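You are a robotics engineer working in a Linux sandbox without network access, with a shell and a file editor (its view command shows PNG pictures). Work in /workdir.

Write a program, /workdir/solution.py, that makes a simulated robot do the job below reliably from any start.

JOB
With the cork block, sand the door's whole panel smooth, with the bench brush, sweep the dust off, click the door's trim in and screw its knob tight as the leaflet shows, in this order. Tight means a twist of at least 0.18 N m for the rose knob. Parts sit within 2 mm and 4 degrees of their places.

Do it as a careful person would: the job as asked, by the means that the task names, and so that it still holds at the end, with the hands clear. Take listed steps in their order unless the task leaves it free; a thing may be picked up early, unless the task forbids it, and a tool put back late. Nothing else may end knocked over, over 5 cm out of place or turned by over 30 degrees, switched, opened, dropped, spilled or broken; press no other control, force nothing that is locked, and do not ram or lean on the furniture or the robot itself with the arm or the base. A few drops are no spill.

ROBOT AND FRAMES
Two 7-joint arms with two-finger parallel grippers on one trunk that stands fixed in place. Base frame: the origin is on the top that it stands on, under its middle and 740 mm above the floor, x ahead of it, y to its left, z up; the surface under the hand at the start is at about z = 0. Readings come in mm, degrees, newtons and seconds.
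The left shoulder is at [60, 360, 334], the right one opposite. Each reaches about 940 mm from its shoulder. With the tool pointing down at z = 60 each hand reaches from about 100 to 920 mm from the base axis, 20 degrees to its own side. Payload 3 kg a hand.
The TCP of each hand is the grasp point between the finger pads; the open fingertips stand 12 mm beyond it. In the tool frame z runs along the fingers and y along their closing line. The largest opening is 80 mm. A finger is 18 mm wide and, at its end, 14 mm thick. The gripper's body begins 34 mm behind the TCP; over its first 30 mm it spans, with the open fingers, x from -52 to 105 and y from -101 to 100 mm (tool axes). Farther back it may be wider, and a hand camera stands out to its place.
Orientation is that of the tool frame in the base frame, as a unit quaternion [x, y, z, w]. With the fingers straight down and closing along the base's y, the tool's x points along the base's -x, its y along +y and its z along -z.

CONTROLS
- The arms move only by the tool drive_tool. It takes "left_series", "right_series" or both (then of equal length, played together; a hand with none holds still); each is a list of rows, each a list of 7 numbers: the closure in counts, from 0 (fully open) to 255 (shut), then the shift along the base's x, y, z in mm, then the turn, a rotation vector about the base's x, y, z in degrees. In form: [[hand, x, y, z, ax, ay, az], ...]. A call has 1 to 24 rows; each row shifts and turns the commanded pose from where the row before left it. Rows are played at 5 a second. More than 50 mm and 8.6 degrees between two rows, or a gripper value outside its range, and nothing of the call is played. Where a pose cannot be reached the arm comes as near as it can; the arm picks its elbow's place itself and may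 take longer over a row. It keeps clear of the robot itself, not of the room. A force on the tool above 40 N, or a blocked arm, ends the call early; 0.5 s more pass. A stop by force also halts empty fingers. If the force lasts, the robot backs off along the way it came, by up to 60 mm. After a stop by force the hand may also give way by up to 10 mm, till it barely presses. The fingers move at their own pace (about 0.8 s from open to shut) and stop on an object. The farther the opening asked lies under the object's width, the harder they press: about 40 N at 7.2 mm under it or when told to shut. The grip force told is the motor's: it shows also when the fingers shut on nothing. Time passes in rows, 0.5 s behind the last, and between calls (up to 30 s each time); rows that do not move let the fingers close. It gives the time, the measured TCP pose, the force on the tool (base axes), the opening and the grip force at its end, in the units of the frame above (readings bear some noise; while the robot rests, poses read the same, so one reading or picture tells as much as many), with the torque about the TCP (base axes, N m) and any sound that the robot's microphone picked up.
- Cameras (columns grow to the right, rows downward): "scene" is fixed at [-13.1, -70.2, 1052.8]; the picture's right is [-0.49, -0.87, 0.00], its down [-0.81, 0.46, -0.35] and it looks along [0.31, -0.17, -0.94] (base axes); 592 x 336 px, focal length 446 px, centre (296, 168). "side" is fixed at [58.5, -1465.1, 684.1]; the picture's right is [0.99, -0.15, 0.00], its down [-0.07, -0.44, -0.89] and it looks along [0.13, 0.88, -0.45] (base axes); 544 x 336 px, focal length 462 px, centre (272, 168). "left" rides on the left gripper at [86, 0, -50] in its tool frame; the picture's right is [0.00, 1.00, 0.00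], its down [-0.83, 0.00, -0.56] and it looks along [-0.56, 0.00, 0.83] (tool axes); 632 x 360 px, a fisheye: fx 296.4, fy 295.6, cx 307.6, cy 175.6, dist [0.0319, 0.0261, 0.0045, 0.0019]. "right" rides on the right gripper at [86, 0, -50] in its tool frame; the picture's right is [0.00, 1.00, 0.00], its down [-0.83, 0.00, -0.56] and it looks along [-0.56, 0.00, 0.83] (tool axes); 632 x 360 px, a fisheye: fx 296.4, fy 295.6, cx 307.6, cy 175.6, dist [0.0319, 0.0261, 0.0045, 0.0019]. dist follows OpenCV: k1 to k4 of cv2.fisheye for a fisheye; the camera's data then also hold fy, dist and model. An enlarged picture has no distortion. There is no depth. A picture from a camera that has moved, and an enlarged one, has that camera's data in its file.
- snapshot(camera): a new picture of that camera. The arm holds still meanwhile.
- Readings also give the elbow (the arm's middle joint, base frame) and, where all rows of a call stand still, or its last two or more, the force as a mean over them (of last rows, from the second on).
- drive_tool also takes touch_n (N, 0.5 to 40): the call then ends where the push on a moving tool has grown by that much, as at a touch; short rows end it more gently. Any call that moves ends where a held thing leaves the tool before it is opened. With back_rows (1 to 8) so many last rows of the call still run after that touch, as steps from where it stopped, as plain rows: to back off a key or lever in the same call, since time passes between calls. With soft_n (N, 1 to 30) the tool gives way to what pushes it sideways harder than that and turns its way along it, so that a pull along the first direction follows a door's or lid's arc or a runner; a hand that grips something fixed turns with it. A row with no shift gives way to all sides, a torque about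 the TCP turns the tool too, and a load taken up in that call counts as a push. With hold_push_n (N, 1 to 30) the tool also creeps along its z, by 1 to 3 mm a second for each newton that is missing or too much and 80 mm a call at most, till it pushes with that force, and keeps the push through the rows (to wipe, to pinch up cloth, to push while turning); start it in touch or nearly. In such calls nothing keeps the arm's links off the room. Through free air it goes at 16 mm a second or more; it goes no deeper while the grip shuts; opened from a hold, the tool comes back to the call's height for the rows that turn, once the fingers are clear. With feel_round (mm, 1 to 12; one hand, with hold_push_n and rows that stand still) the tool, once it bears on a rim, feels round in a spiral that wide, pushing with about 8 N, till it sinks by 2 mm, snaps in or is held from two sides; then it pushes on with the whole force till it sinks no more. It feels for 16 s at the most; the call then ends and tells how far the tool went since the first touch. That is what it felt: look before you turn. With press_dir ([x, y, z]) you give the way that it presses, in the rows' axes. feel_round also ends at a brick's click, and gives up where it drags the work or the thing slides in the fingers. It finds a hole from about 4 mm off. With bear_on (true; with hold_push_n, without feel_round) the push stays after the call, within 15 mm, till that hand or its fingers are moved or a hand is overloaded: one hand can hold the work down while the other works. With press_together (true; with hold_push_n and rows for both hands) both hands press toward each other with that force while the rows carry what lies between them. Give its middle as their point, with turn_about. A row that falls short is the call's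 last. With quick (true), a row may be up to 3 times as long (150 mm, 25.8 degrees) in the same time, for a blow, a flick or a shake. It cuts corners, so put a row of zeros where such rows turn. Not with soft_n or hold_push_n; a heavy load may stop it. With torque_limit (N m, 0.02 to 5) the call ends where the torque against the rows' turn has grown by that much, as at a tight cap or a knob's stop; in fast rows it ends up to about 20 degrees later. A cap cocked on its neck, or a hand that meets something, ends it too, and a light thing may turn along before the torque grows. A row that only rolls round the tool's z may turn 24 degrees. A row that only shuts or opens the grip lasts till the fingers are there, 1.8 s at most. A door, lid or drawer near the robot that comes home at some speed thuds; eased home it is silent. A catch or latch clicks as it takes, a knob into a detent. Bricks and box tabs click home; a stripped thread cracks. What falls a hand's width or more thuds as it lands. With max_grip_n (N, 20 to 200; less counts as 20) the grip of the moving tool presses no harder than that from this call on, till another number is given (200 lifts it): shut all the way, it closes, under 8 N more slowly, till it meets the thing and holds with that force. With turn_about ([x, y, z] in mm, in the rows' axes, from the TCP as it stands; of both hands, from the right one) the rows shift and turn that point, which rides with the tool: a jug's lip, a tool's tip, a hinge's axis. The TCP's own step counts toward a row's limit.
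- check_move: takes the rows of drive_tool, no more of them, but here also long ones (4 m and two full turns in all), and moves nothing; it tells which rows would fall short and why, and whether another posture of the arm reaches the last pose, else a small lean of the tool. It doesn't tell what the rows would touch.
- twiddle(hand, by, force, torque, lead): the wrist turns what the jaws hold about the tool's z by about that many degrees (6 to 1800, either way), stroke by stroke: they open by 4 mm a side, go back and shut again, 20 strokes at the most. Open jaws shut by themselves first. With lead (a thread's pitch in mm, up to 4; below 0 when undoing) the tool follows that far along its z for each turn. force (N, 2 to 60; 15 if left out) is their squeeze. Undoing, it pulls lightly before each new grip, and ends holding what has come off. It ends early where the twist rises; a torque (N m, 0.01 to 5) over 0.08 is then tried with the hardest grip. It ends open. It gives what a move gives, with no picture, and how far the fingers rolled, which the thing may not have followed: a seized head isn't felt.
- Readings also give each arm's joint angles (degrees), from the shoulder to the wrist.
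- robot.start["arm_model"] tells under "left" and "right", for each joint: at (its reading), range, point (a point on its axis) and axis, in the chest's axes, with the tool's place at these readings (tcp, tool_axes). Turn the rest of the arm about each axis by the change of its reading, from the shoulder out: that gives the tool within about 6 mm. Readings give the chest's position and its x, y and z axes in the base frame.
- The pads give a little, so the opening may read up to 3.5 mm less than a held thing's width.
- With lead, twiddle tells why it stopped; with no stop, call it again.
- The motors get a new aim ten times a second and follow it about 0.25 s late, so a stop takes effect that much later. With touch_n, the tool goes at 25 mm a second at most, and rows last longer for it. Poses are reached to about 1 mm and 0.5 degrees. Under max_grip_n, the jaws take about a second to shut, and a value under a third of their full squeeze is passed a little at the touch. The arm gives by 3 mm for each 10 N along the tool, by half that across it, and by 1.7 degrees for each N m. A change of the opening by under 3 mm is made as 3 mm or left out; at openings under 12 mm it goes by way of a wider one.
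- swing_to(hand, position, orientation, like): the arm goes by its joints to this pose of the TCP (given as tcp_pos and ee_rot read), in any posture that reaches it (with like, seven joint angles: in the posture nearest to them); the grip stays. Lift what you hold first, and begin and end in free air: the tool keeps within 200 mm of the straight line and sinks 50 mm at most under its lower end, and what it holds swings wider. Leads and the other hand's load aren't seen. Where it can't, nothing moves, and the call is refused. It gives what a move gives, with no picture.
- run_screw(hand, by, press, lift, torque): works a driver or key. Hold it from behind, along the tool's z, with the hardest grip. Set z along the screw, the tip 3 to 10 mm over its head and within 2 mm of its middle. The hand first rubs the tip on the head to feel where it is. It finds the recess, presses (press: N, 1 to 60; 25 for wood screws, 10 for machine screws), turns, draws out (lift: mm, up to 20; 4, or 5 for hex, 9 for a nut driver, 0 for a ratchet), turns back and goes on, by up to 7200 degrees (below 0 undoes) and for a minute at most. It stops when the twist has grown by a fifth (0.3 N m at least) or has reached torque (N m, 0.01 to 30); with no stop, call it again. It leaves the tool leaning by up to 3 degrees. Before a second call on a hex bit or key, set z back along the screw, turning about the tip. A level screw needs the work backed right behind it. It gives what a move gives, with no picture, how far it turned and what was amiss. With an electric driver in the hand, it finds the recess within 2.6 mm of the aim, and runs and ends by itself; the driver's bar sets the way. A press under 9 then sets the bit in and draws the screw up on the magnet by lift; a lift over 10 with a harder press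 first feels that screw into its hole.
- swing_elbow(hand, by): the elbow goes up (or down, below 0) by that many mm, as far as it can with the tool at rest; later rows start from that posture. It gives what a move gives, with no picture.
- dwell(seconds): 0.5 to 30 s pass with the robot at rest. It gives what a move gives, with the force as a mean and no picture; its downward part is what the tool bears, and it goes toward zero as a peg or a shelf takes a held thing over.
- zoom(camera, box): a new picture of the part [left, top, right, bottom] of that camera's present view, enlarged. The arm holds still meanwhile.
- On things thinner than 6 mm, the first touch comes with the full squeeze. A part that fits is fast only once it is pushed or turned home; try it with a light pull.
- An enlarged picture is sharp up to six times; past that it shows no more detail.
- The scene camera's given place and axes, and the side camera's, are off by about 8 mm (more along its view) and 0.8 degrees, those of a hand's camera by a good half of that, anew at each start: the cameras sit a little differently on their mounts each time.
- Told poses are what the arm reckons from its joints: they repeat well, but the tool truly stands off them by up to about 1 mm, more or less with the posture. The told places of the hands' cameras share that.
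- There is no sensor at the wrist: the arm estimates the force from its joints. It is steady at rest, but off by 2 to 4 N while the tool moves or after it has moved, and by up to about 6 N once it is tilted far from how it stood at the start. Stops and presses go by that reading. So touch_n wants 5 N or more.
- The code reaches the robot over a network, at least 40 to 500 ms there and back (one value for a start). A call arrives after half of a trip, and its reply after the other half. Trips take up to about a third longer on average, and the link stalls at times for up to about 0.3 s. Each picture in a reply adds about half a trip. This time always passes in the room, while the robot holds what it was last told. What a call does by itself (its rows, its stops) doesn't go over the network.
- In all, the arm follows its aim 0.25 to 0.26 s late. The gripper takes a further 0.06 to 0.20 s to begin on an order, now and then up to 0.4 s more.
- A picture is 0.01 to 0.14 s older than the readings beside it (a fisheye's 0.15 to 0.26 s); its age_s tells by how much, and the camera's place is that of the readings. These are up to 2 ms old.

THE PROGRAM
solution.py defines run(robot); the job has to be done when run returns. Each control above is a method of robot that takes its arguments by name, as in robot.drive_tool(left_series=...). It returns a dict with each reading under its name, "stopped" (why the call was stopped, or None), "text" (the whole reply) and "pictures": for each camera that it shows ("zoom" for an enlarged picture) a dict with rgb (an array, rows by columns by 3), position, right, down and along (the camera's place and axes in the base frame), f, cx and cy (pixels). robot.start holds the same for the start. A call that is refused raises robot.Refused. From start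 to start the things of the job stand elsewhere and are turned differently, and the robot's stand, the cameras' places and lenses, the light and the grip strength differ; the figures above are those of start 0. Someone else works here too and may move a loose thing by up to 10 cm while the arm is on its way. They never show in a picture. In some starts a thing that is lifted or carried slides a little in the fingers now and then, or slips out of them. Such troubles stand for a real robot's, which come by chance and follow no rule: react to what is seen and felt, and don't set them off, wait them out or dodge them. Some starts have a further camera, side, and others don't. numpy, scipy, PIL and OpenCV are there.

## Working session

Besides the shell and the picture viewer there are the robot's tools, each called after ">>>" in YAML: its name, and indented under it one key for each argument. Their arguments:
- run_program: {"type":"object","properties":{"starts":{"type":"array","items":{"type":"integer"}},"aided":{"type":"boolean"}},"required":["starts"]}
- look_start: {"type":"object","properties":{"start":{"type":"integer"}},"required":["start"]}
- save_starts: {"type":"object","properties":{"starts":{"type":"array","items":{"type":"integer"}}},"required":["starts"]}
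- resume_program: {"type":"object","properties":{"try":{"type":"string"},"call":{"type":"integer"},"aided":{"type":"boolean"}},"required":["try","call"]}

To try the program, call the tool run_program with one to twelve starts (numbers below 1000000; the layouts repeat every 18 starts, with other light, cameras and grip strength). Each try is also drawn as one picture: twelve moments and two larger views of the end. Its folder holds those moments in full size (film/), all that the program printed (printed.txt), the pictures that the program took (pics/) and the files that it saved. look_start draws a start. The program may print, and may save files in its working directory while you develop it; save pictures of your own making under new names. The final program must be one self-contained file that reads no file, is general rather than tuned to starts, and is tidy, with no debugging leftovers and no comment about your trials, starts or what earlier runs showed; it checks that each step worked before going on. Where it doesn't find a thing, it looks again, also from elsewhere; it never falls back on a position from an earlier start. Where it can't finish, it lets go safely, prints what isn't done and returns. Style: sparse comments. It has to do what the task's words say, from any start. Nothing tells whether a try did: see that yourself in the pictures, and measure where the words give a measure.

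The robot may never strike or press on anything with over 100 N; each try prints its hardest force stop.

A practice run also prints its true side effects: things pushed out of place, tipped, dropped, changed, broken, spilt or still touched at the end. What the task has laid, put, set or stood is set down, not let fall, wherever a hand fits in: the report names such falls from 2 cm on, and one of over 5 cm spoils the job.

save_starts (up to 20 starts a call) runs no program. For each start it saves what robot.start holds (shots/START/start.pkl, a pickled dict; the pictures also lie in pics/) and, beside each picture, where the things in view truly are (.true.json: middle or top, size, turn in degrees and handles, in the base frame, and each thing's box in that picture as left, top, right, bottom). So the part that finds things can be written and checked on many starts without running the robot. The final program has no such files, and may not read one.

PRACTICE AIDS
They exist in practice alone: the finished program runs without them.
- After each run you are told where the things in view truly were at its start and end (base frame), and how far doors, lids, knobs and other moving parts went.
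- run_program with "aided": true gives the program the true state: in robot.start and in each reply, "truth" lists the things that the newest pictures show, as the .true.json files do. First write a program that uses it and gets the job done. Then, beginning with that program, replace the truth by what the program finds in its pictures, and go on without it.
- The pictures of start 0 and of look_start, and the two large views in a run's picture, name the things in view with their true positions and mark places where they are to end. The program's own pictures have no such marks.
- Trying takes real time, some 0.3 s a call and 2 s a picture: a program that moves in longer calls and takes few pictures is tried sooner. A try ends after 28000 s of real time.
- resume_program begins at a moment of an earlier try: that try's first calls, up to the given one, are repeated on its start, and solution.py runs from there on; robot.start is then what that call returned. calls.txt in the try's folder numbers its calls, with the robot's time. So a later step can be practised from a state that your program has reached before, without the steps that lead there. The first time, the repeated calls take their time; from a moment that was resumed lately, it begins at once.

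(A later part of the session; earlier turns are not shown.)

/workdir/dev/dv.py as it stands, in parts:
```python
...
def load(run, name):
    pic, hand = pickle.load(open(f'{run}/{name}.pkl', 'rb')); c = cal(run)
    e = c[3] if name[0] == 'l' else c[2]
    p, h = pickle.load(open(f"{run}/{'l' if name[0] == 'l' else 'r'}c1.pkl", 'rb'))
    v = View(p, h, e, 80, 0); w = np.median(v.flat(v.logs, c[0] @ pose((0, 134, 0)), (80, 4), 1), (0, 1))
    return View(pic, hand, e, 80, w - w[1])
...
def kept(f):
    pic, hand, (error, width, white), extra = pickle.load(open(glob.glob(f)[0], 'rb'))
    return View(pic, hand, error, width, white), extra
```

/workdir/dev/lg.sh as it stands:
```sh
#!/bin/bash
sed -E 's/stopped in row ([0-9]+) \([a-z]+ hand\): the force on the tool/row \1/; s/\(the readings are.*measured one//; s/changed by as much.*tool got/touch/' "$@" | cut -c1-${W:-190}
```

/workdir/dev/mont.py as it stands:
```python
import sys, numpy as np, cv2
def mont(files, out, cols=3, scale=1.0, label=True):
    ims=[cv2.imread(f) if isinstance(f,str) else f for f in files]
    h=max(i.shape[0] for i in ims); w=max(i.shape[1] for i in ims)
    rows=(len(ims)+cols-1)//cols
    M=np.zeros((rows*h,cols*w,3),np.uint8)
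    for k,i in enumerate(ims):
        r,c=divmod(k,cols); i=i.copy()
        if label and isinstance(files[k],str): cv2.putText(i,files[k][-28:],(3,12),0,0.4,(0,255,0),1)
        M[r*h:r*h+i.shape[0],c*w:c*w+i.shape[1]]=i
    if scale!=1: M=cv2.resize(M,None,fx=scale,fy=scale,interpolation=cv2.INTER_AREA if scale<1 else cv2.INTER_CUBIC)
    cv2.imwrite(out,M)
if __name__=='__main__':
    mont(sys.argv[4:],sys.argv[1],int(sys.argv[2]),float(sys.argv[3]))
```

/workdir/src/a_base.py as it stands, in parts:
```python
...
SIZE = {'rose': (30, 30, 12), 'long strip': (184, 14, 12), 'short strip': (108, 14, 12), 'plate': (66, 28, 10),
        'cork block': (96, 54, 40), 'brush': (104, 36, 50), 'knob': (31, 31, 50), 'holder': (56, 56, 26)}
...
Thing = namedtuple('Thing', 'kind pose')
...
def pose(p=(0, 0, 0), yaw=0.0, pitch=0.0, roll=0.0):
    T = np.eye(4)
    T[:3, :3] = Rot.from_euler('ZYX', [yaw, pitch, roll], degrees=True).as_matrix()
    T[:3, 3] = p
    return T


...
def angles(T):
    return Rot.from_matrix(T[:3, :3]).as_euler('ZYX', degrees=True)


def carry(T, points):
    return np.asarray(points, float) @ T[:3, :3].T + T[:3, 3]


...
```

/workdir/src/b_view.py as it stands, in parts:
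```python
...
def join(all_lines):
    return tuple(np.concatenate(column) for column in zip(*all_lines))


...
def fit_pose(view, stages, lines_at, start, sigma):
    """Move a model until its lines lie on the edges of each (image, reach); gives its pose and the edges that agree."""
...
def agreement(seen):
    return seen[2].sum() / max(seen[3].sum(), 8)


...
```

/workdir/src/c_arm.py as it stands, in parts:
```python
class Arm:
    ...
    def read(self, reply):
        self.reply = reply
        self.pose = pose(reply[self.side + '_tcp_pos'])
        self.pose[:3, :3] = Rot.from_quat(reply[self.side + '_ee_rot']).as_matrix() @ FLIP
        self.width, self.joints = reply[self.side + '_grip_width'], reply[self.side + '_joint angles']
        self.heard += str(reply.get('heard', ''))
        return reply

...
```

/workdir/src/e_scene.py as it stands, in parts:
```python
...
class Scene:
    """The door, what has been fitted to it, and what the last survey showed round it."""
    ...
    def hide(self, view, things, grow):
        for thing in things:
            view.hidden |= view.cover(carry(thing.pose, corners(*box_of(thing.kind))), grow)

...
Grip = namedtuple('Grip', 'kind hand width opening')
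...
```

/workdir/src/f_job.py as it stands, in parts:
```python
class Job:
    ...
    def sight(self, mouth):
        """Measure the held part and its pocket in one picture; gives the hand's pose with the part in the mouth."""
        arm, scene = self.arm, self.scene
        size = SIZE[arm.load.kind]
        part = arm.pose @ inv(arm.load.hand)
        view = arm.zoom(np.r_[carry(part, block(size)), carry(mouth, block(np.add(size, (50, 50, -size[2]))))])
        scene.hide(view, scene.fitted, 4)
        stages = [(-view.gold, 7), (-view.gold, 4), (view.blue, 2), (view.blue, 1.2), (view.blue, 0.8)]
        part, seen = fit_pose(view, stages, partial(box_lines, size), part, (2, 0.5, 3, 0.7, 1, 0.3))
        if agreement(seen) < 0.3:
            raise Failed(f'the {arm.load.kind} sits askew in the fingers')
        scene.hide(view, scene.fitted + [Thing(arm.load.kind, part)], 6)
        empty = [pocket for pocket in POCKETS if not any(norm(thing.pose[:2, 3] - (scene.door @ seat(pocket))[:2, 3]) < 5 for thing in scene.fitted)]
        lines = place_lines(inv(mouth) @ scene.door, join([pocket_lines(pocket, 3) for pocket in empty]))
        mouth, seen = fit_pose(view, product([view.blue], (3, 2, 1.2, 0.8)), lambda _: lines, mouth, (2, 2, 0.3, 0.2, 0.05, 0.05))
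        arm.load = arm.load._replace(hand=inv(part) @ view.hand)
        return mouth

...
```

```bash
cd /workdir; W=200 dev/lg.sh runs/026_start22/log.txt | grep -E "^==|^plan|TROUBLE|STOP|SHORT|panel|note|sink|tighten|swing|heard" | cut -c1-175
```

```text
== call 0 t0 g
== call 33 t54 sand
plan cork block right cost 40 at [ 174. -587.   -0.] 30 grip [ 0.  0. 27.] [ 0. 10.] 72 to [ 335. -284.] -0
   note ['right hand out of reach, approached as far as the arm can: row 20 (row 20: joint 2, 4 at its end (1 is at the shoulder); short by 12.0 mm and 0.0 degrees)']
   SHORT [ 174. -587.  137.] [30. 10. -0.] r t76 p[ 174.4 -588.1  173.2] a[30.1  9.9  0. ] F[1 2 0] w79.9 q[-112  -99   83  174   78   92 -137]
   note ["right hand out of reach, approached as far as the arm can: row 14 (row 14: the arm would meet the robot's body; short by 10.0 mm and 1.0 degrees)"]
   SHORT [ 335. -284.   78.] [-0. 10. -0.] r t90 p[ 343.3 -340.9  112.8] a[ 5.1 10.2  0.3] F[ 0  1 -1] w52.7 q[-66 -66  89 163  74  74 -50]
   SHORT [ 327. -214.   82.] [ 0. 10. -0.] r t137 p[ 324.4 -213.6   78.7] a[ 0.1 10.4 -0.5] F[0 2 1] w52.4 q[-55 -33  97 162  63  45 -17]
  panel [0.  1.6]
== call 76 t156 sweep
    swing r t164 p[ 442.2 -593.3  390.4] a[ 0.  33.9  0. ] F[1 2 1] w79.9 q[-31   0   6 108 -14 103 -24]
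plan brush right cost 2 at [ 228. -677.   -0.] -6 grip [ 0.  0. 41.] [ 0. 20.] 54 to [ 335. -284.] -0
  panel [0.  0.3]
== call 106 t225 (('rose', -74, -112, 0),)
plan rose right cost 6 at [369.  99.  -0.] 6 grip [ 0.  0. 19.] [ 0. 35.] 48 to [ 261. -396.] -0
   note ['the right tool went since the first touch: [-3.5, 1.0, -0.1]']
   note ['the right tool went since the first touch: [0.5, -10.5, -0.1]']
    sink False -1.1 r t311 p[ 255.9 -405.3   48.8] a[ 2.5 34.3 -0.6] F[3 0 9] w29.0 q[ -9   6   0 167 -11  41  -2]
   STOP stopped in row 3 (right hand): it sank and bears again, or is held from two sides; the commanded pose is now the measured one r t326 p[ 257.5 -397.1   48.5] a[ 0.5 35.
   note ['the right tool went since the first touch: [-1.0, -1.2, 0.2]']
   STOP stopped in row 3 (right hand): it sank and bears again, or is held from two sides; the commanded pose is now the measured one r t331 p[ 255.8 -395.1   48.3] a[ 1.2 35.
   note ['the right tool went since the first touch: [-1.6, 2.1, 0.1]']
    sink False -0.1 r t331 p[ 255.8 -395.1   48.3] a[ 1.2 35.5  0.3] F[2 1 1] w29.0 q[ -8   6   0 166  -7  42  -2]
    sink True 2.9 r t352 p[ 261.5 -395.7   45.1] a[-0.4 34.8  0. ] F[ 2  2 11] w29.0 q[ -8   7   0 166  -6  42  -1]
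   heard snap t362
   note ['heard: snap']
   SHORT [ 262. -395.   95.] [ 0. 35.  0.] r t364 p[ 260.7 -395.2   90.2] a[ 0.2 34.9 -0. ] F[1 2 0] w0.0 q[ -7  -4   0 167  -5  51  -3]
== call 168 t364 (('rose', 74, -112, 0),)
plan rose right cost 1 at [428. -45.  -0.] 24 grip [ 0.  0. 18.] [ 0. 20.] 48 to [ 409. -396.] -0
    sink True 3.1 r t407 p[ 408.6 -395.8   44.8] a[ 0.1 19.6 -0.3] F[0 1 1] w29.0 q[-13  15   6 151  -7  34   0]
   heard snap t418
   note ['heard: snap']
   SHORT [ 406. -395.   95.] [ 0. 19.  0.] r t419 p[ 404.4 -395.3   88.2] a[ 0.1 19.2  0.1] F[1 1 1] w0.0 q[-13   6   7 153  -4  41  -2]
== call 199 t419 (('rose', -74, 112, 0),)
    swing r t429 p[441.9  37.  391. ] a[-0.2 34.1 -0.2] F[ 0 -1  1] w0.0 q[ 20  17  21  89  16 102  41]
plan rose right cost 4 at [503.  39.  -0.] 32 grip [ 0.  0. 19.] [90. 28.] 48 to [ 261. -172.] -0
TROUBLE Failed('the fingers did not close on the rose') r t451 p[502.1  39.6  18.6] a[122.1  27.9   0. ] F[0 0 0] w0.0 q[ 27  45  23 104 -56  56 -36]
== call 217 t454 (('rose', -74, 112, 0),)
plan rose right cost 3 at [491. 100.  -0.] 29 grip [ 0.  0. 18.] [ 0. 20.] 48 to [ 261. -172.] -0
   STOP row 13 passed its limit at 40 N  r t501 p[ 261.6 -171.8   44.7] a[-0.1 19.5 -0. ] F[ 2  1 -1] w29.0 q[ 14   8  25 166  23  24  18]
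    sink True 2.9 r t501 p[ 261.6 -171.8   44.7] a[-0.1 19.5 -0. ] F[ 2  1 -1] w29.0 q[ 14   8  25 166  23  24  18]
   heard snap t509
   STOP row 3 passed its limit at 40 N  r t509 p[ 257.8 -171.2   60.2] a[-0.2 19.7 -0.3] F[ 0  3 -1] w0.0 q[ 15   3  26 167  24  28  18]
   note ['heard: snap']
== call 249 t510 (('rose', 74, 112, 0),)
plan rose right cost 2 at [436.  46.  -0.] 1 grip [ 0.  0. 18.] [ 0. 20.] 48 to [ 409. -172.] -0
    sink True 2.6 r t611 p[ 409.3 -171.8   44.7] a[ 0.3 19.6 -0.1] F[1 0 1] w29.0 q[  8  19  17 143   4  36  21]
   heard snap t621
   note ['heard: snap']
   SHORT [ 406. -171.   95.] [ 0. 20. -0.] r t623 p[ 404.  -171.4   88.2] a[ 0.2 19.8 -0.4] F[ 2  1 -1] w0.0 q[  7  12  18 145   7  42  20]
== call 306 t623 (('long strip', -74, 0, -90),)
plan long strip left cost 7 at [292. -15.  -0.] 7 grip [-15.   0.  16.] [0. 0.] 32 to [ 261. -284.] -90
   note ['left hand out of reach, approached as far as the arm can: row 16 (row 16: the arm would meet the other arm; short by 9.0 mm and 3.0 degrees)']
   SHORT [ 283. -268.   76.] [-90.  -0.   0.] l t661 p[ 282.6 -259.3   76.1] a[-86.4   0.2   0. ] F[-1 -1  0] w13.1 q[-94 -41 163 101  16  41 -26]
   note ['left hand out of reach, approached as far as the arm can: row 1 (row 1: the arm would meet the other arm; short by 14.0 mm and 2.0 degrees)']
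   SHORT [ 261. -269.   60.] [-90.  -1.   0.] l t662 p[ 282.5 -259.3   75.8] a[-86.4   0.3   0. ] F[-1 -1  0] w13.1 q[-94 -41 163 101  16  41 -26]
   note ['left hand out of reach, approached as far as the arm can: row 1 (row 1: the arm would meet the other arm; short by 31.0 mm and 4.0 degrees)']
   SHORT [ 261. -269.   49.] [-90.  -1.   0.] l t663 p[ 282.5 -259.3   75.8] a[-86.4   0.3   0. ] F[-1 -1  0] w13.1 q[-94 -41 163 101  16  41 -26]
   note ['left hand out of reach, approached as far as the arm can: row 1 (row 1: the arm would meet the other arm; short by 31.0 mm and 4.0 degrees)']
   SHORT [ 261. -269.   49.] [-90.  -1.   0.] l t664 p[ 282.5 -259.3   75.8] a[-86.4   0.3   0. ] F[-1 -1  0] w13.1 q[-94 -41 163 101  16  41 -26]
   note ['left hand out of reach, approached as far as the arm can: row 1 (row 1: the arm would meet the other arm; short by 31.0 mm and 4.0 degrees)']
   SHORT [ 261. -269.   49.] [-90.  -1.   0.] l t665 p[ 282.5 -259.3   75.8] a[-86.4   0.3   0. ] F[-1 -1  0] w13.1 q[-94 -41 163 101  16  41 -26]
   note ['left hand out of reach, approached as far as the arm can: row 1 (row 1: the arm would meet the other arm; short by 31.0 mm and 4.0 degrees)']
   SHORT [ 261. -269.   49.] [-90.  -1.   0.] l t666 p[ 282.5 -259.3   75.8] a[-86.4   0.3   0. ] F[ 0 -1  0] w13.1 q[-94 -41 163 101  16  41 -26]
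   note ['left hand out of reach, approached as far as the arm can: row 1 (row 1: the arm would meet the other arm; short by 31.0 mm and 4.0 degrees)']
   SHORT [ 261. -269.   49.] [-90.  -1.   0.] l t667 p[ 282.5 -259.3   75.8] a[-86.4   0.3   0. ] F[-1 -1  0] w13.1 q[-94 -41 163 101  16  41 -26]
   note ['left hand out of reach, approached as far as the arm can: row 1 (row 1: the arm would meet the other arm; short by 31.0 mm and 4.0 degrees)']
   SHORT [ 261. -269.   49.] [-90.  -1.   0.] l t668 p[ 282.5 -259.3   75.8] a[-86.4   0.3   0. ] F[-1 -1  0] w13.1 q[-94 -41 163 101  16  41 -26]
   note ['left hand out of reach, approached as far as the arm can: row 1 (row 1: the arm would meet the other arm; short by 31.0 mm and 4.0 degrees)']
   SHORT [ 261. -269.   49.] [-90.  -1.   0.] l t668 p[ 282.5 -259.3   75.9] a[-86.4   0.3   0. ] F[-1 -1  0] w13.1 q[-94 -41 163 101  16  41 -26]
   note ['left hand out of reach, approached as far as the arm can: row 1 (row 1: the arm would meet the other arm; short by 31.0 mm and 4.0 degrees)']
   SHORT [ 261. -269.   49.] [-90.  -1.   0.] l t669 p[ 282.5 -259.3   75.8] a[-86.4   0.3   0. ] F[ 0 -1  0] w13.1 q[-94 -41 163 101  16  41 -26]
   note ['the left tool went since the first touch: [1.1, -5.0, -1.2]']
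   STOP stopped in row 3 (left hand): the arm was blocked (arm near the other arm); the commanded pose is now the measured one l t713 p[ 268.9 -273.5   43.9] a[-88.1  -0.6  -0
   note ["left hand out of reach, approached as far as the arm can: row 3 (row 3: the arm would meet the robot's body; short by 0.0 mm and 0.0 degrees)", 'the left tool went s
    sink True 1.6 l t713 p[ 268.9 -273.5   43.9] a[-88.1  -0.6  -0. ] F[-3  4 11] w13.1 q[-92 -46 162  98  20  39 -29]
   note ['left hand out of reach, approached as far as the arm can: row 1 (row 1: the arm would meet the other arm; short by 9.0 mm and 0.0 degrees)']
   SHORT [ 270. -274.   72.] [-88.  -1.  -0.] l t715 p[ 269.6 -274.2   43.8] a[-88.1  -0.6  -0. ] F[0 0 0] w23.0 q[-92 -46 162  98  20  39 -29]
   note ['left hand out of reach, approached as far as the arm can: row 1 (row 1: the arm would meet the other arm; short by 14.0 mm and 1.0 degrees)']
   SHORT [ 261. -293.   63.] [-90.  -1.   0.] l t717 p[ 269.6 -274.2   43.7] a[-88.1  -0.6  -0. ] F[-1  0  0] w13.1 q[-92 -46 162  98  20  39 -29]
   note ['left hand out of reach, approached as far as the arm can: row 1 (row 1: the arm would meet the other arm; short by 3.0 mm and 0.0 degrees)']
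   SHORT [ 261. -293.   57.] [-90.  -1.   0.] l t718 p[ 269.6 -274.2   43.7] a[-88.1  -0.6  -0. ] F[0 0 0] w13.1 q[-92 -46 162  98  20  39 -29]
   STOP stopped in row 3 (left hand): the arm was blocked (forearm on the other arm); the commanded pose is now the measured one l t726 p[ 271.  -274.3   43.3] a[-88.1  -0.9  
   note ['the right upper arm leant on something, up to 26 N']
   note ['left hand out of reach, approached as far as the arm can: row 1 (row 1: the arm would meet the other arm; short by 8.0 mm and 0.0 degrees)', 'the left forearm leant 
   SHORT [ 271. -274.   78.] [-88.  -1.   0.] l t727 p[ 271.  -274.1   43.3] a[-88.1  -0.9   0.1] F[ 0  0 -1] w13.1 q[-90 -46 160  98  23  39 -30]
TROUBLE Failed('the long strip did not go home') l t727 p[ 271.  -274.1   43.3] a[-88.1  -0.9   0.1] F[ 0  0 -1] w13.1 q[-90 -46 160  98  23  39 -30]
   note ['the left forearm leant on something, up to 13 N']
   note ['left hand out of reach, approached as far as the arm can: row 1 (row 1: the arm would meet the other arm; short by 17.0 mm and 0.0 degrees)', 'the left forearm leant
   SHORT [ 271. -274.  130.] [-88.  -1.   0.] l t729 p[ 271.2 -273.8   43.6] a[-88.1  -0.7   0.1] F[0 0 0] w23.0 q[-90 -46 160  98  23  39 -30]
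== call 351 t729 (('long strip', -74, 0, -90),)
   note ['left hand out of reach, approached as far as the arm can: row 1 (row 1: the arm would meet the other arm; short by 25.0 mm and 0.0 degrees)', 'the left forearm leant
   note ['the left forearm leant on something, up to 13 N']
   SHORT [442.  36. 390.] [ 0. 34.  0.] l t732 p[ 309.2 -204.    45.8] a[-68.1   2.   -7.6] F[ 0 -3  4] w23.0 q[-83 -45 146 106  46  46 -33]
    swing l t737 p[442.5  35.8 390.7] a[-0.6 34.1 -0.3] F[0 1 1] w23.0 q[ 23   8  10  99  17 102  32]
plan long strip left cost 11 at [263. -79.  -0.] -4 grip [-15.   0.  16.] [0. 0.] 24 to [ 261. -284.] -90
    sink True 3.4 l t777 p[ 261.2 -269.5   42.7] a[-89.8  -0.1   0.2] F[0 0 0] w13.1 q[ 43  50  32  98 -37  43   4]
   heard snap t789
   note ['heard: snap']
   SHORT [ 262. -284.   89.] [-90.  -0.  -0.] l t790 p[ 261.6 -284.    78.3] a[-89.8  -0.1  -0.2] F[0 0 0] w0.0 q[ 43  48  34  96 -34  47   2]
== call 387 t790 (('long strip', 74, 0, -90),)
plan long strip right cost 18 at [ 310. -260.   30.] 90 grip [ 0.  0. 19.] [ 0. 28.] 32 to [ 409. -284.] -90
    sink True 2.6 r t862 p[ 409.  -283.7   45.5] a[-90.2  27.7   0. ] F[2 2 0] w13.0 q[  3  13   6 155  75  27  27]
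   heard snap t874
   note ['heard: snap']
   SHORT [ 409. -282.   91.] [-90.  27.  -0.] r t876 p[ 408.6 -281.4   83.4] a[-90.4  27.4  -0.4] F[ 0  2 -1] w0.0 q[  4   5   5 158  66  29  37]
== call 434 t876 (('short strip', 0, -112, 0),)
plan short strip right cost 2 at [263.  38.  -0.] 2 grip [ 0.  0. 18.] [ 0. 20.] 32 to [ 335. -396.] -0
    sink True 3.3 r t924 p[ 335.8 -396.4   44.7] a[-0.3 19.7 -0.2] F[1 2 1] w13.0 q[ -6   8  -1 163  -5  28  -2]
   heard snap t933
   note ['heard: snap']
   SHORT [ 330. -396.   91.] [-0. 19.  0.] r t934 p[ 330.4 -396.1   85.8] a[-0.1 19.5  0.2] F[2 0 0] w0.0 q[ -6  -3   0 166  -4  36  -4]
== call 467 t934 (('short strip', 0, 112, 0),)
plan short strip right cost 2 at [238.  99.  -0.] 24 grip [ 0.  0. 18.] [ 0. 20.] 32 to [ 335. -172.] -0
    sink True 2.8 r t993 p[ 335.3 -171.6   44.8] a[ 0.  19.9  0.2] F[ 2 -1  0] w13.0 q[ 10  13  20 155  11  30  20]
   heard snap t1002
   note ['heard: snap']
   SHORT [ 331. -172.   91.] [-0. 20. -0.] r t1004 p[ 330.3 -172.2   86.1] a[-0.1 19.7 -0.1] F[0 1 0] w0.0 q[  9   4  22 157  14  37  19]
== call 507 t1004 (('plate', 0, -163, 0),)
plan plate right cost 12 at [ 535. -642.   -0.] 26 grip [ 0.  0. 17.] [-90.  10.] 80 to [ 335. -447.] -0
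   STOP stopped in row 3 (right hand): it sank and bears again, or is held from two sides; the commanded pose is now the measured one r t1059 p[ 335.4 -446.6   43.8] a[-90.   
   note ['the right tool went since the first touch: [-0.2, -0.2, -3.2]']
    sink True 3.0 r t1059 p[ 335.4 -446.6   43.8] a[-90.    8.8   0. ] F[ 1  1 -1] w65.5 q[ -2   8  -7 167  56  12  25]
== call 541 t1070 set_knob
plan knob right cost 1 at [ 569. -544.    8.] 0 grip [ 0.  0. 43.] [-30.  20.] 49 to [ 335. -447.] 0
    sink True 12.1 r t1112 p[ 335.9 -447.5   68.2] a[-30.3  20.1   0.1] F[1 1 0] w29.7 q[ -6   4 -12 162   9  34   4]
== call 564 t1116 screw_knob
    swing r t1125 p[ 335.3 -446.8  281.3] a[-0.3  0.1 -0.2] F[ 1  1 -1] w45.7 q[ 106   73 -128  162   50   84  -60]
   STOP stopped in row 3 (right hand): the torque grew by the amount asked; the commanded pose is now the measured one r t1210 p[ 335.2 -446.5   61.1] a[45.8 -0.2  0.1] F[1 3 
   STOP the twist at the wrist rose to the torque asked for r t1225 p[ 335.2 -446.6   60.6] a[35.5 -0.3  0. ] F[ 1  1 -2] w46.1 q[  89   54  -78  166   92   52 -109]
   note ['fingers rolled: 2.0', 'strokes: 2']
    tighten True r t1225 p[ 335.2 -446.6   60.6] a[35.5 -0.3  0. ] F[ 1  1 -2] w46.1 q[  89   54  -78  166   92   52 -109]
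   note ['fingers rolled: 60.0', 'strokes: 3']
    tighten False r t1241 p[ 336.1 -447.3   60.5] a[-23.5   0.1  -0. ] F[ 0  1 -1] w47.0 q[ 76  24 -72 166  77  23 -47]
   STOP stopped in row 3 (right hand): the torque grew by the amount asked; the commanded pose is now the measured one r t1246 p[ 335.  -446.7   60.3] a[43.4 -0.   0.1] F[ 1 -
   STOP the twist at the wrist rose to the torque asked for r t1260 p[ 334.8 -447.1   59.9] a[37.4 -0.1 -0. ] F[ 0  0 -1] w46.1 q[  67   15  -66  168   68   15 -103]
   note ['fingers rolled: 2.0', 'strokes: 2']
    tighten True r t1260 p[ 334.8 -447.1   59.9] a[37.4 -0.1 -0. ] F[ 0  0 -1] w46.1 q[  67   15  -66  168   68   15 -103]
   STOP the twist at the wrist rose to the torque asked for r t1275 p[ 334.8 -446.8   59.6] a[-0.8 -0.1  0. ] F[ 2  1 -1] w46.1 q[ 70  18 -68 167  72  18 -67]
   note ['fingers rolled: 34.0', 'strokes: 2']
    tighten True r t1275 p[ 334.8 -446.8   59.6] a[-0.8 -0.1  0. ] F[ 2  1 -1] w46.1 q[ 70  18 -68 167  72  18 -67]
== call 625 t1288 <lambda>
```

```bash
cd /workdir; cat /tmp/s.py; python3 /tmp/s.py 'runs/026_start22/0[23]*_sight.pkl'; ls runs/026_start22/*sight*  runs/026_start27/*sight* | xargs -n1 basename | tr '\n' ' '
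```

```text
exec(open('dev/dv.py').read())
class A: pass
def resight(f, draw=True):
    v,(side,load,door,fitted,mouth)=kept(f)
    j=Job.__new__(Job); j.scene=Scene(door,[np.array([60,360,334.]),np.array([60,-360,334.])]); j.scene.fitted=[Thing(*t) for t in fitted]
    a=j.arm=A(); a.load=Grip(*load); a.pose=v.hand; a.zoom=lambda p:v
    seens=[]; global fit_pose
    fp=fit_pose
    def spy(*x):
        r=fp(*x); seens.append(r[1]); return r
    fit_pose=spy
    h=a.load.hand
    try: m=j.sight(mouth)
    except Failed as e: print(e); m=mouth
    fit_pose=fp
    d=h@inv(a.load.hand); e=inv(mouth)@m
    print(f[5:22],load[0][:5],'%.0f'%angles(h)[1],'part',d[:3,3],angles(d),'mouth',e[:3,3],angles(e)[:1],' '.join('%d/%d'%(s[2].sum(),s[3].sum()) for s in seens))
    im=bgr(v); im[v.hidden]=im[v.hidden]*0.8
    for s in seens:
        for p,g,fr in zip(s[0],s[2],s[3]):
            if fr: cv2.circle(im,tuple(p.round().astype(int)),1,(0,255,0) if g else (0,0,255),-1)
    return im
if __name__=='__main__':
    fs=sum([sorted(glob.glob(a)) for a in sys.argv[1:]],[])
    ims=[resight(f) for f in fs]
    mont(ims[-12:],'dev/m1.png',3,0.75)
026_start22/020_s rose 35 part [ 2.4  -0.    1.45] [-0.43  0.04  0.02] mouth [ 0.43 -0.17 -0.07] [0.1] 11/25 28/30
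026_start22/021_s rose 35 part [ 0.68 -0.    0.43] [ 0.14  0.01 -0.01] mouth [ 0.4  -0.07 -0.06] [0.12] 19/46 26/27
026_start22/022_s rose 35 part [-3.74  0.03  0.22] [ 0.25  0.02 -0.03] mouth [ 0.41 -0.02 -0.04] [0.08] 47/57 24/24
026_start22/025_s rose 20 part [-0.14  0.2   0.69] [-0.01  0.34 -0.  ] mouth [ 0.32  0.29 -0.02] [0.04] 55/57 71/73
026_start22/030_s rose 20 part [-0.25  0.23  0.68] [-0.02  0.23 -0.02] mouth [ 0.27 -0.06 -0.13] [-0.07] 51/57 46/46
026_start22/035_s rose 20 part [0.24 0.3  0.66] [-0.14  0.14  0.02] mouth [ 0.05  0.27 -0.13] [0.02] 46/57 72/72
026_start22/038_s long  0 part [-0.45  0.05  0.41] [0.01 0.56 0.01] mouth [0.07 0.02 0.14] [-0.25] 49/59 73/75
020_sight.pkl 021_sight.pkl 022_sight.pkl 025_sight.pkl 030_sight.pkl 035_sight.pkl 038_sight.pkl 041_sight.pkl 046_sight.pkl 049_sight.pkl 054_sight.pkl 057_sight.pkl 020_sight.pkl 023_sight.pkl 026_sight.pkl 029_sight.pkl 032_sight.pkl 035_sight.pkl 
```

View /workdir/dev/m1.png

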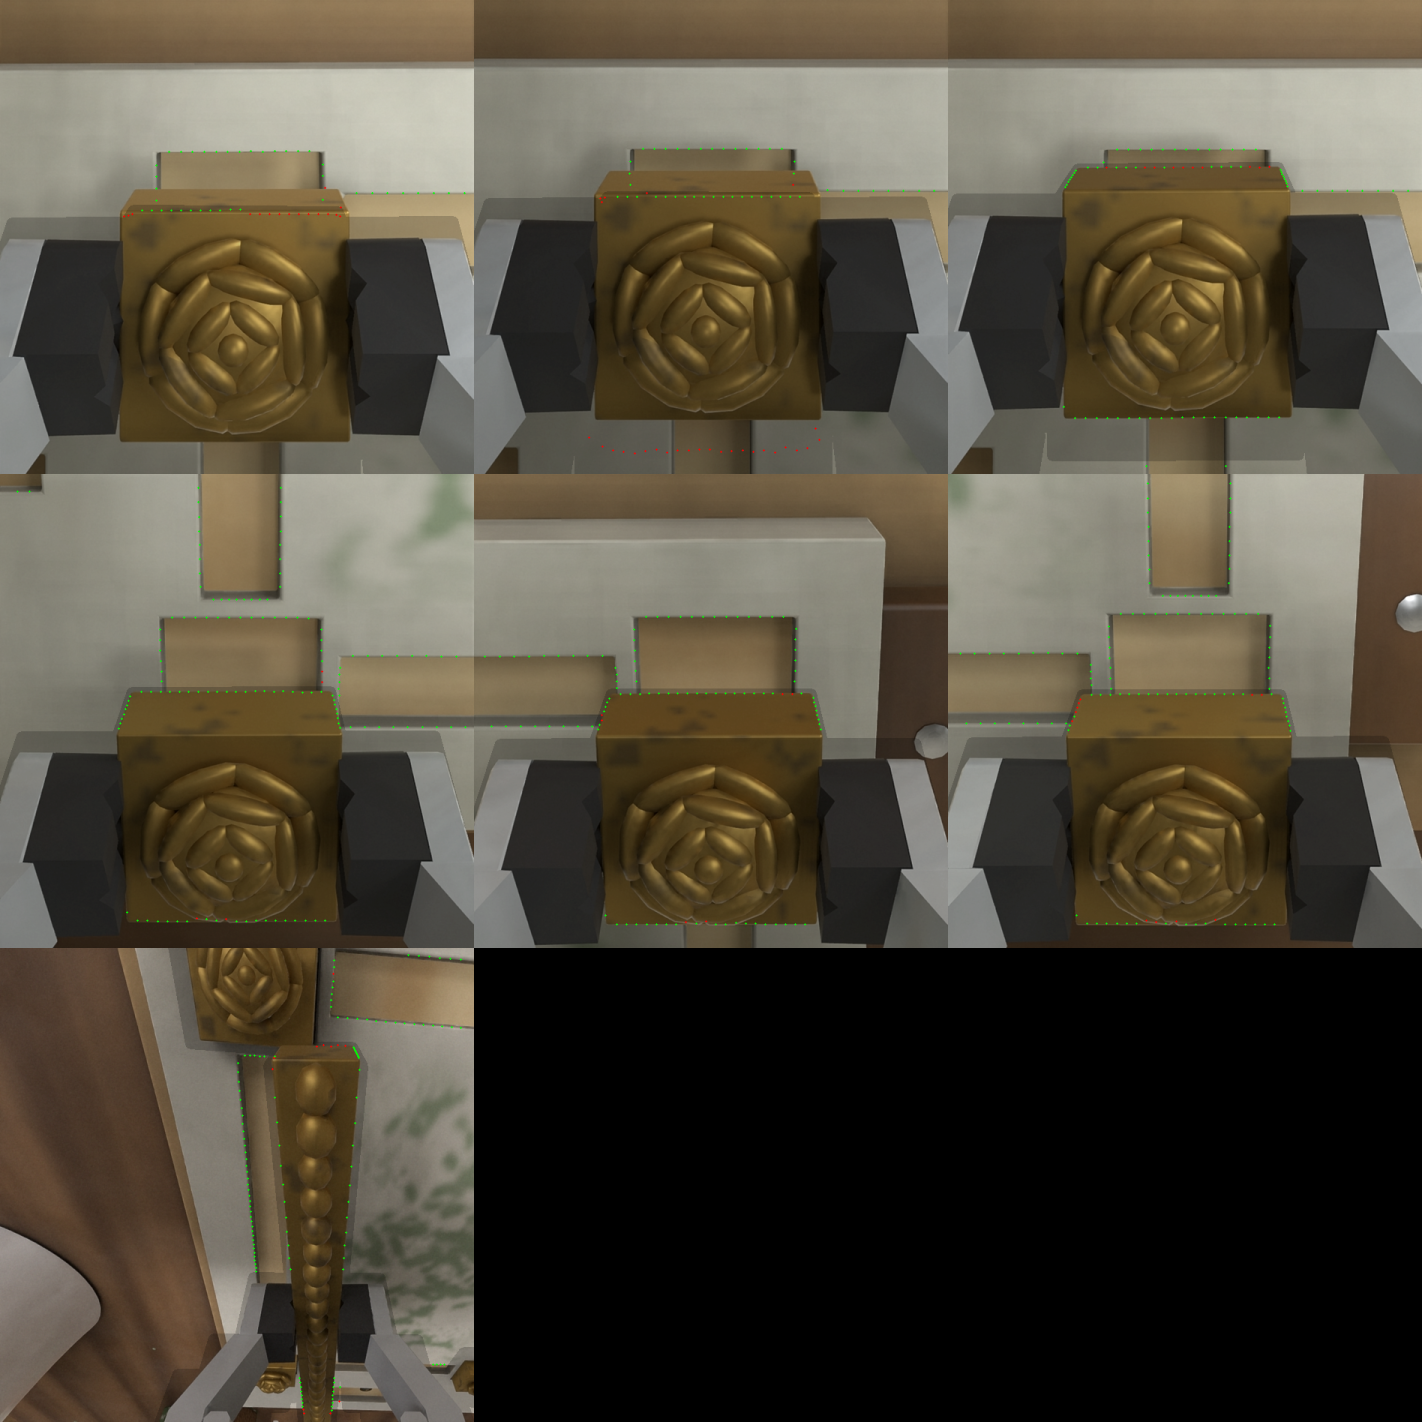

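```bash
cd /workdir; cat > /tmp/s2.py <<'E'
exec(open('dev/dv.py').read())
fs=sum([sorted(glob.glob(a)) for a in sys.argv[1:]],[])
rng=np.random.default_rng(0)
for f in fs:
    v,(side,load,door,fitted,mouth)=kept(f); load=Grip(*load)
    sc=Scene(door,[np.array([60,360,334.]),np.array([60,-360,334.])]); sc.hide(v,[Thing(*t) for t in fitted],4)
    size=SIZE[load.kind]; part=v.hand@inv(load.hand); out=''
    for name,im in (('gold',-v.gold),('warm',-np.clip(v.warm,0.3,1.25))):
        st=[(im,7),(im,4),(v.blue,2),(v.blue,1.2),(v.blue,0.8)]
        res=[]
        for d in ((0,0,0,0,0,0),(3,0,0,0,0,0),(-3,0,0,0,0,0),(0,0,5,0,0,0),(0,0,-3,0,0,0),(1.5,0,4,0,3,0)):
            s=pose(carry(pose(yaw=angles(v.hand)[0]),d[:3]))@part; 
            T,seen=fit_pose(v,st,partial(box_lines,size),s,(2,0.5,3,0.7,1,0.3))
            res.append(np.r_[(inv(part)@T)[:3,3],agreement(seen)])
        res=np.array(res); b=res[res[:,3].argmax()]
        ok=(norm(res[:,:3]-b[:3],axis=1)<1)
        out+=' | %s %s %.2f ok %s'%(name,res[0,:3].round(1),res[0,3],''.join('x.'[int(o)] for o in ok))
    print(f[5:20],load.kind[:5],'%2.0f'%angles(load.hand)[1],out)
E
python3 /tmp/s2.py 'runs/026_start2*/*_sight.pkl' 'runs/020_start0/*_sight.pkl' 'runs/022_start1/*_sight.pkl' | tr -s ' '
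```

```text
026_start22/020 rose 35 | gold [ 2.4 -0. 1.4] 0.44 ok xx.xxx | warm [-0.5 0.2 0.7] 0.96 ok ......
026_start22/021 rose 35 | gold [ 0.7 -0. 0.4] 0.41 ok xx.x.x | warm [-2.9 0.2 -0.4] 0.96 ok ......
026_start22/022 rose 35 | gold [-3.7 0. 0.2] 0.82 ok ...x.x | warm [-3.7 0. 0.2] 0.82 ok .x...x
026_start22/025 rose 20 | gold [-0.1 0.2 0.7] 0.96 ok ...... | warm [-0.1 0.2 0.7] 0.96 ok ......
026_start22/030 rose 20 | gold [-0.2 0.2 0.7] 0.89 ok ...... | warm [-0.2 0.2 0.7] 0.89 ok ......
026_start22/035 rose 20 | gold [0.2 0.3 0.7] 0.81 ok ...... | warm [0.2 0.3 0.7] 0.81 ok ......
026_start22/038 long 0 | gold [-0.4 0.1 0.4] 0.83 ok .x...x | warm [-0.4 0.1 0.4] 0.83 ok ......
026_start22/041 long 0 | gold [0. 0. 0.4] 0.79 ok ...... | warm [0. 0. 0.4] 0.79 ok ......
026_start22/046 long 28 | gold [0.2 0.2 0.9] 0.92 ok ...... | warm [0.2 0.2 0.9] 0.92 ok ......
026_start22/049 short 20 | gold [-0.3 0.2 0.6] 1.00 ok ...... | warm [-0.3 0.2 0.6] 1.00 ok ......
026_start22/054 short 20 | gold [-0.3 0.2 0.6] 1.00 ok ...... | warm [-0.3 0.2 0.6] 1.00 ok ......
026_start22/057 plate 10 | gold [0.2 0.1 0.2] 0.51 ok .xx..x | warm [0.2 0.1 0.2] 0.51 ok .xx..x
026_start27/020 rose 35 | gold [ 0.3 -0. 0.6] 0.93 ok xxxxx. | warm [ 0.3 -0. 0.6] 0.93 ok ......
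026_start27/023 rose 35 | gold [-3.5 -0.2 0.3] 0.40 ok xxxxx. | warm [-3.5 -0.2 0.3] 0.40 ok x.xxxx
026_start27/026 rose 35 | gold [-3.4 0.1 -3.2] 0.48 ok xxx.xx | warm [-3.4 0.1 -3.3] 0.46 ok xxxxx.
026_start27/029 rose 35 | gold [-0.3 -0. 0.7] 0.52 ok xxx.xx | warm [-4.8 -0.1 -0.7] 0.49 ok xxx.xx
026_start27/032 rose 35 | gold [-4.1 0. 0.7] 0.44 ok xxxxx. | warm [-4.1 0. 0.7] 0.44 ok xxxxx.
026_start27/035 rose 35 | gold [-3.9 0.1 -1.5] 0.39 ok xxx.xx | warm [-4.7 -0.4 2. ] 0.42 ok xxx.xx
020_start0/022_ rose 35 | gold [0.1 0. 0.1] 0.97 ok ...... | warm [0.1 0. 0.1] 0.97 ok ......
020_start0/025_ rose 35 | gold [-0.1 0.1 0.3] 0.94 ok ...... | warm [-0.1 0.1 0.3] 0.94 ok ......
020_start0/028_ rose 20 | gold [-0.2 0. 0.7] 0.86 ok ...... | warm [-0.2 0. 0.7] 0.86 ok ......
020_start0/031_ rose 20 | gold [-0.1 0.2 0.6] 0.68 ok .xx... | warm [-0.1 0.2 0.6] 0.68 ok .xx...
020_start0/034_ rose 20 | gold [-0. 0.2 0.6] 0.73 ok .xx... | warm [-0. 0.2 0.6] 0.73 ok .xx...
020_start0/037_ rose 20 | gold [-0.1 0.2 0.4] 0.75 ok .xx... | warm [-0.1 0.2 0.4] 0.75 ok .xx...
020_start0/040_ long 20 | gold [-0. -0.1 0.3] 1.00 ok ...... | warm [-0. -0.1 0.3] 1.00 ok ......
020_start0/045_ long 0 | gold [ 0.3 -0.2 0.5] 0.63 ok ....x. | warm [ 0.3 -0.2 -0.1] 0.64 ok ......
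020_start0/048_ short 20 | gold [-0.4 0. 0.3] 1.00 ok ...... | warm [-0.4 0. 0.3] 1.00 ok ......
020_start0/053_ short 20 | gold [-0.7 0.1 0.7] 0.98 ok .x...x | warm [-0.7 0.1 0.7] 0.98 ok .x...x
020_start0/056_ short 20 | gold [-0.2 0. 0.7] 0.96 ok ...... | warm [-0.2 0. 0.7] 0.96 ok ......
020_start0/059_ plate 20 | gold [ 0.9 0.1 -3.5] 0.74 ok ...... | warm [ 0.9 0.1 -3.5] 0.74 ok x.x.x.
022_start1/013_ plate 20 | gold [ 0.1 -0.4 0.3] 0.75 ok .xx... | warm [ 0.1 -0.4 0.3] 0.75 ok .xx...
022_start1/014_ plate 20 | gold [-0. 0.1 -2.2] 0.73 ok .xx... | warm [-0.1 0.1 -2.2] 0.72 ok .xxx.x
```

```bash
cd /workdir; sed -i "s/for name,im in (('gold',-v.gold),('warm',/for name,im in (('warm',/; s/1.25))):/1.25)),):/" /tmp/s2.py; sed -i "s/        ok=(norm/        print(res[1:].round(1).tolist()); ok=(norm/" /tmp/s2.py; python3 /tmp/s2.py 'runs/020_start0/03[147]_sight.pkl' 'runs/020_start0/05[39]_sight.pkl' 'runs/022_start1/013_sight.pkl' 'runs/026_start22/057_sight.pkl'| tr -s ' '; sed -i 's/stages = \[(-view.gold, 7), (-view.gold, 4), (view.blue, 2)/outline = -np.clip(view.warm, 0.3, 1.25)\n        stages = [(outline, 7), (outline, 4), (view.blue, 2)/' src/f_job.py;  python3 /tmp/s.py 'runs/020_start0/03[147]_sight.pkl' 'runs/020_start0/059_sight.pkl' 'runs/022_start1/013_sight.pkl' 'runs/026_start22/057_sight.pkl' > /dev/null
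```

```text
[[-0.8, 2.8, -3.8, 0.4], [0.6, -2.7, 5.5, 0.5], [-0.1, 0.1, 0.6, 0.7], [-0.1, 0.2, 0.6, 0.7], [-0.1, 0.4, 0.3, 0.7]]
020_start0/031_ rose 20 | warm [-0.1 0.2 0.6] 0.68 ok .xx...
[[0.9, 2.9, -3.9, 0.5], [-1.0, -2.7, 5.5, 0.5], [-0.0, 0.2, 0.6, 0.7], [-0.0, 0.2, 0.5, 0.7], [-0.0, 0.5, 0.2, 0.8]]
020_start0/034_ rose 20 | warm [-0. 0.2 0.6] 0.73 ok .xx...
[[0.8, 2.9, -4.1, 0.5], [0.6, -2.7, 5.3, 0.5], [-0.1, 0.1, 0.5, 0.8], [-0.1, 0.2, 0.4, 0.8], [-0.1, 0.4, 0.1, 0.8]]
020_start0/037_ rose 20 | warm [-0.1 0.2 0.4] 0.75 ok .xx...
[[0.8, 0.0, 1.4, 0.8], [-0.7, 0.1, 0.7, 1.0], [-0.7, 0.1, 1.2, 1.0], [-0.7, 0.0, 0.5, 1.0], [0.8, 0.0, 1.8, 0.8]]
020_start0/053_ short 20 | warm [-0.7 0.1 0.7] 0.98 ok .x...x
[[5.2, 0.1, -3.2, 0.8], [0.8, 0.1, -3.5, 0.7], [5.1, 0.1, -3.1, 0.8], [0.9, 0.1, -3.5, 0.7], [5.1, 0.1, -3.2, 0.8]]
020_start0/059_ plate 20 | warm [ 0.9 0.1 -3.5] 0.74 ok x.x.x.
[[-1.6, -2.8, -4.6, 0.5], [-1.8, 2.3, 5.5, 0.6], [0.1, -0.4, 0.3, 0.8], [0.1, -0.4, 0.2, 0.8], [0.1, -0.5, 0.1, 0.8]]
022_start1/013_ plate 20 | warm [ 0.1 -0.4 0.3] 0.75 ok .xx...
[[-1.3, -2.6, -3.4, 0.4], [-1.1, 2.8, 3.7, 0.4], [0.2, 0.1, 0.2, 0.5], [0.2, 0.1, 0.2, 0.5], [1.0, -1.6, -2.1, 0.5]]
026_start22/057 plate 10 | warm [0.2 0.1 0.2] 0.51 ok .xx..x
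```

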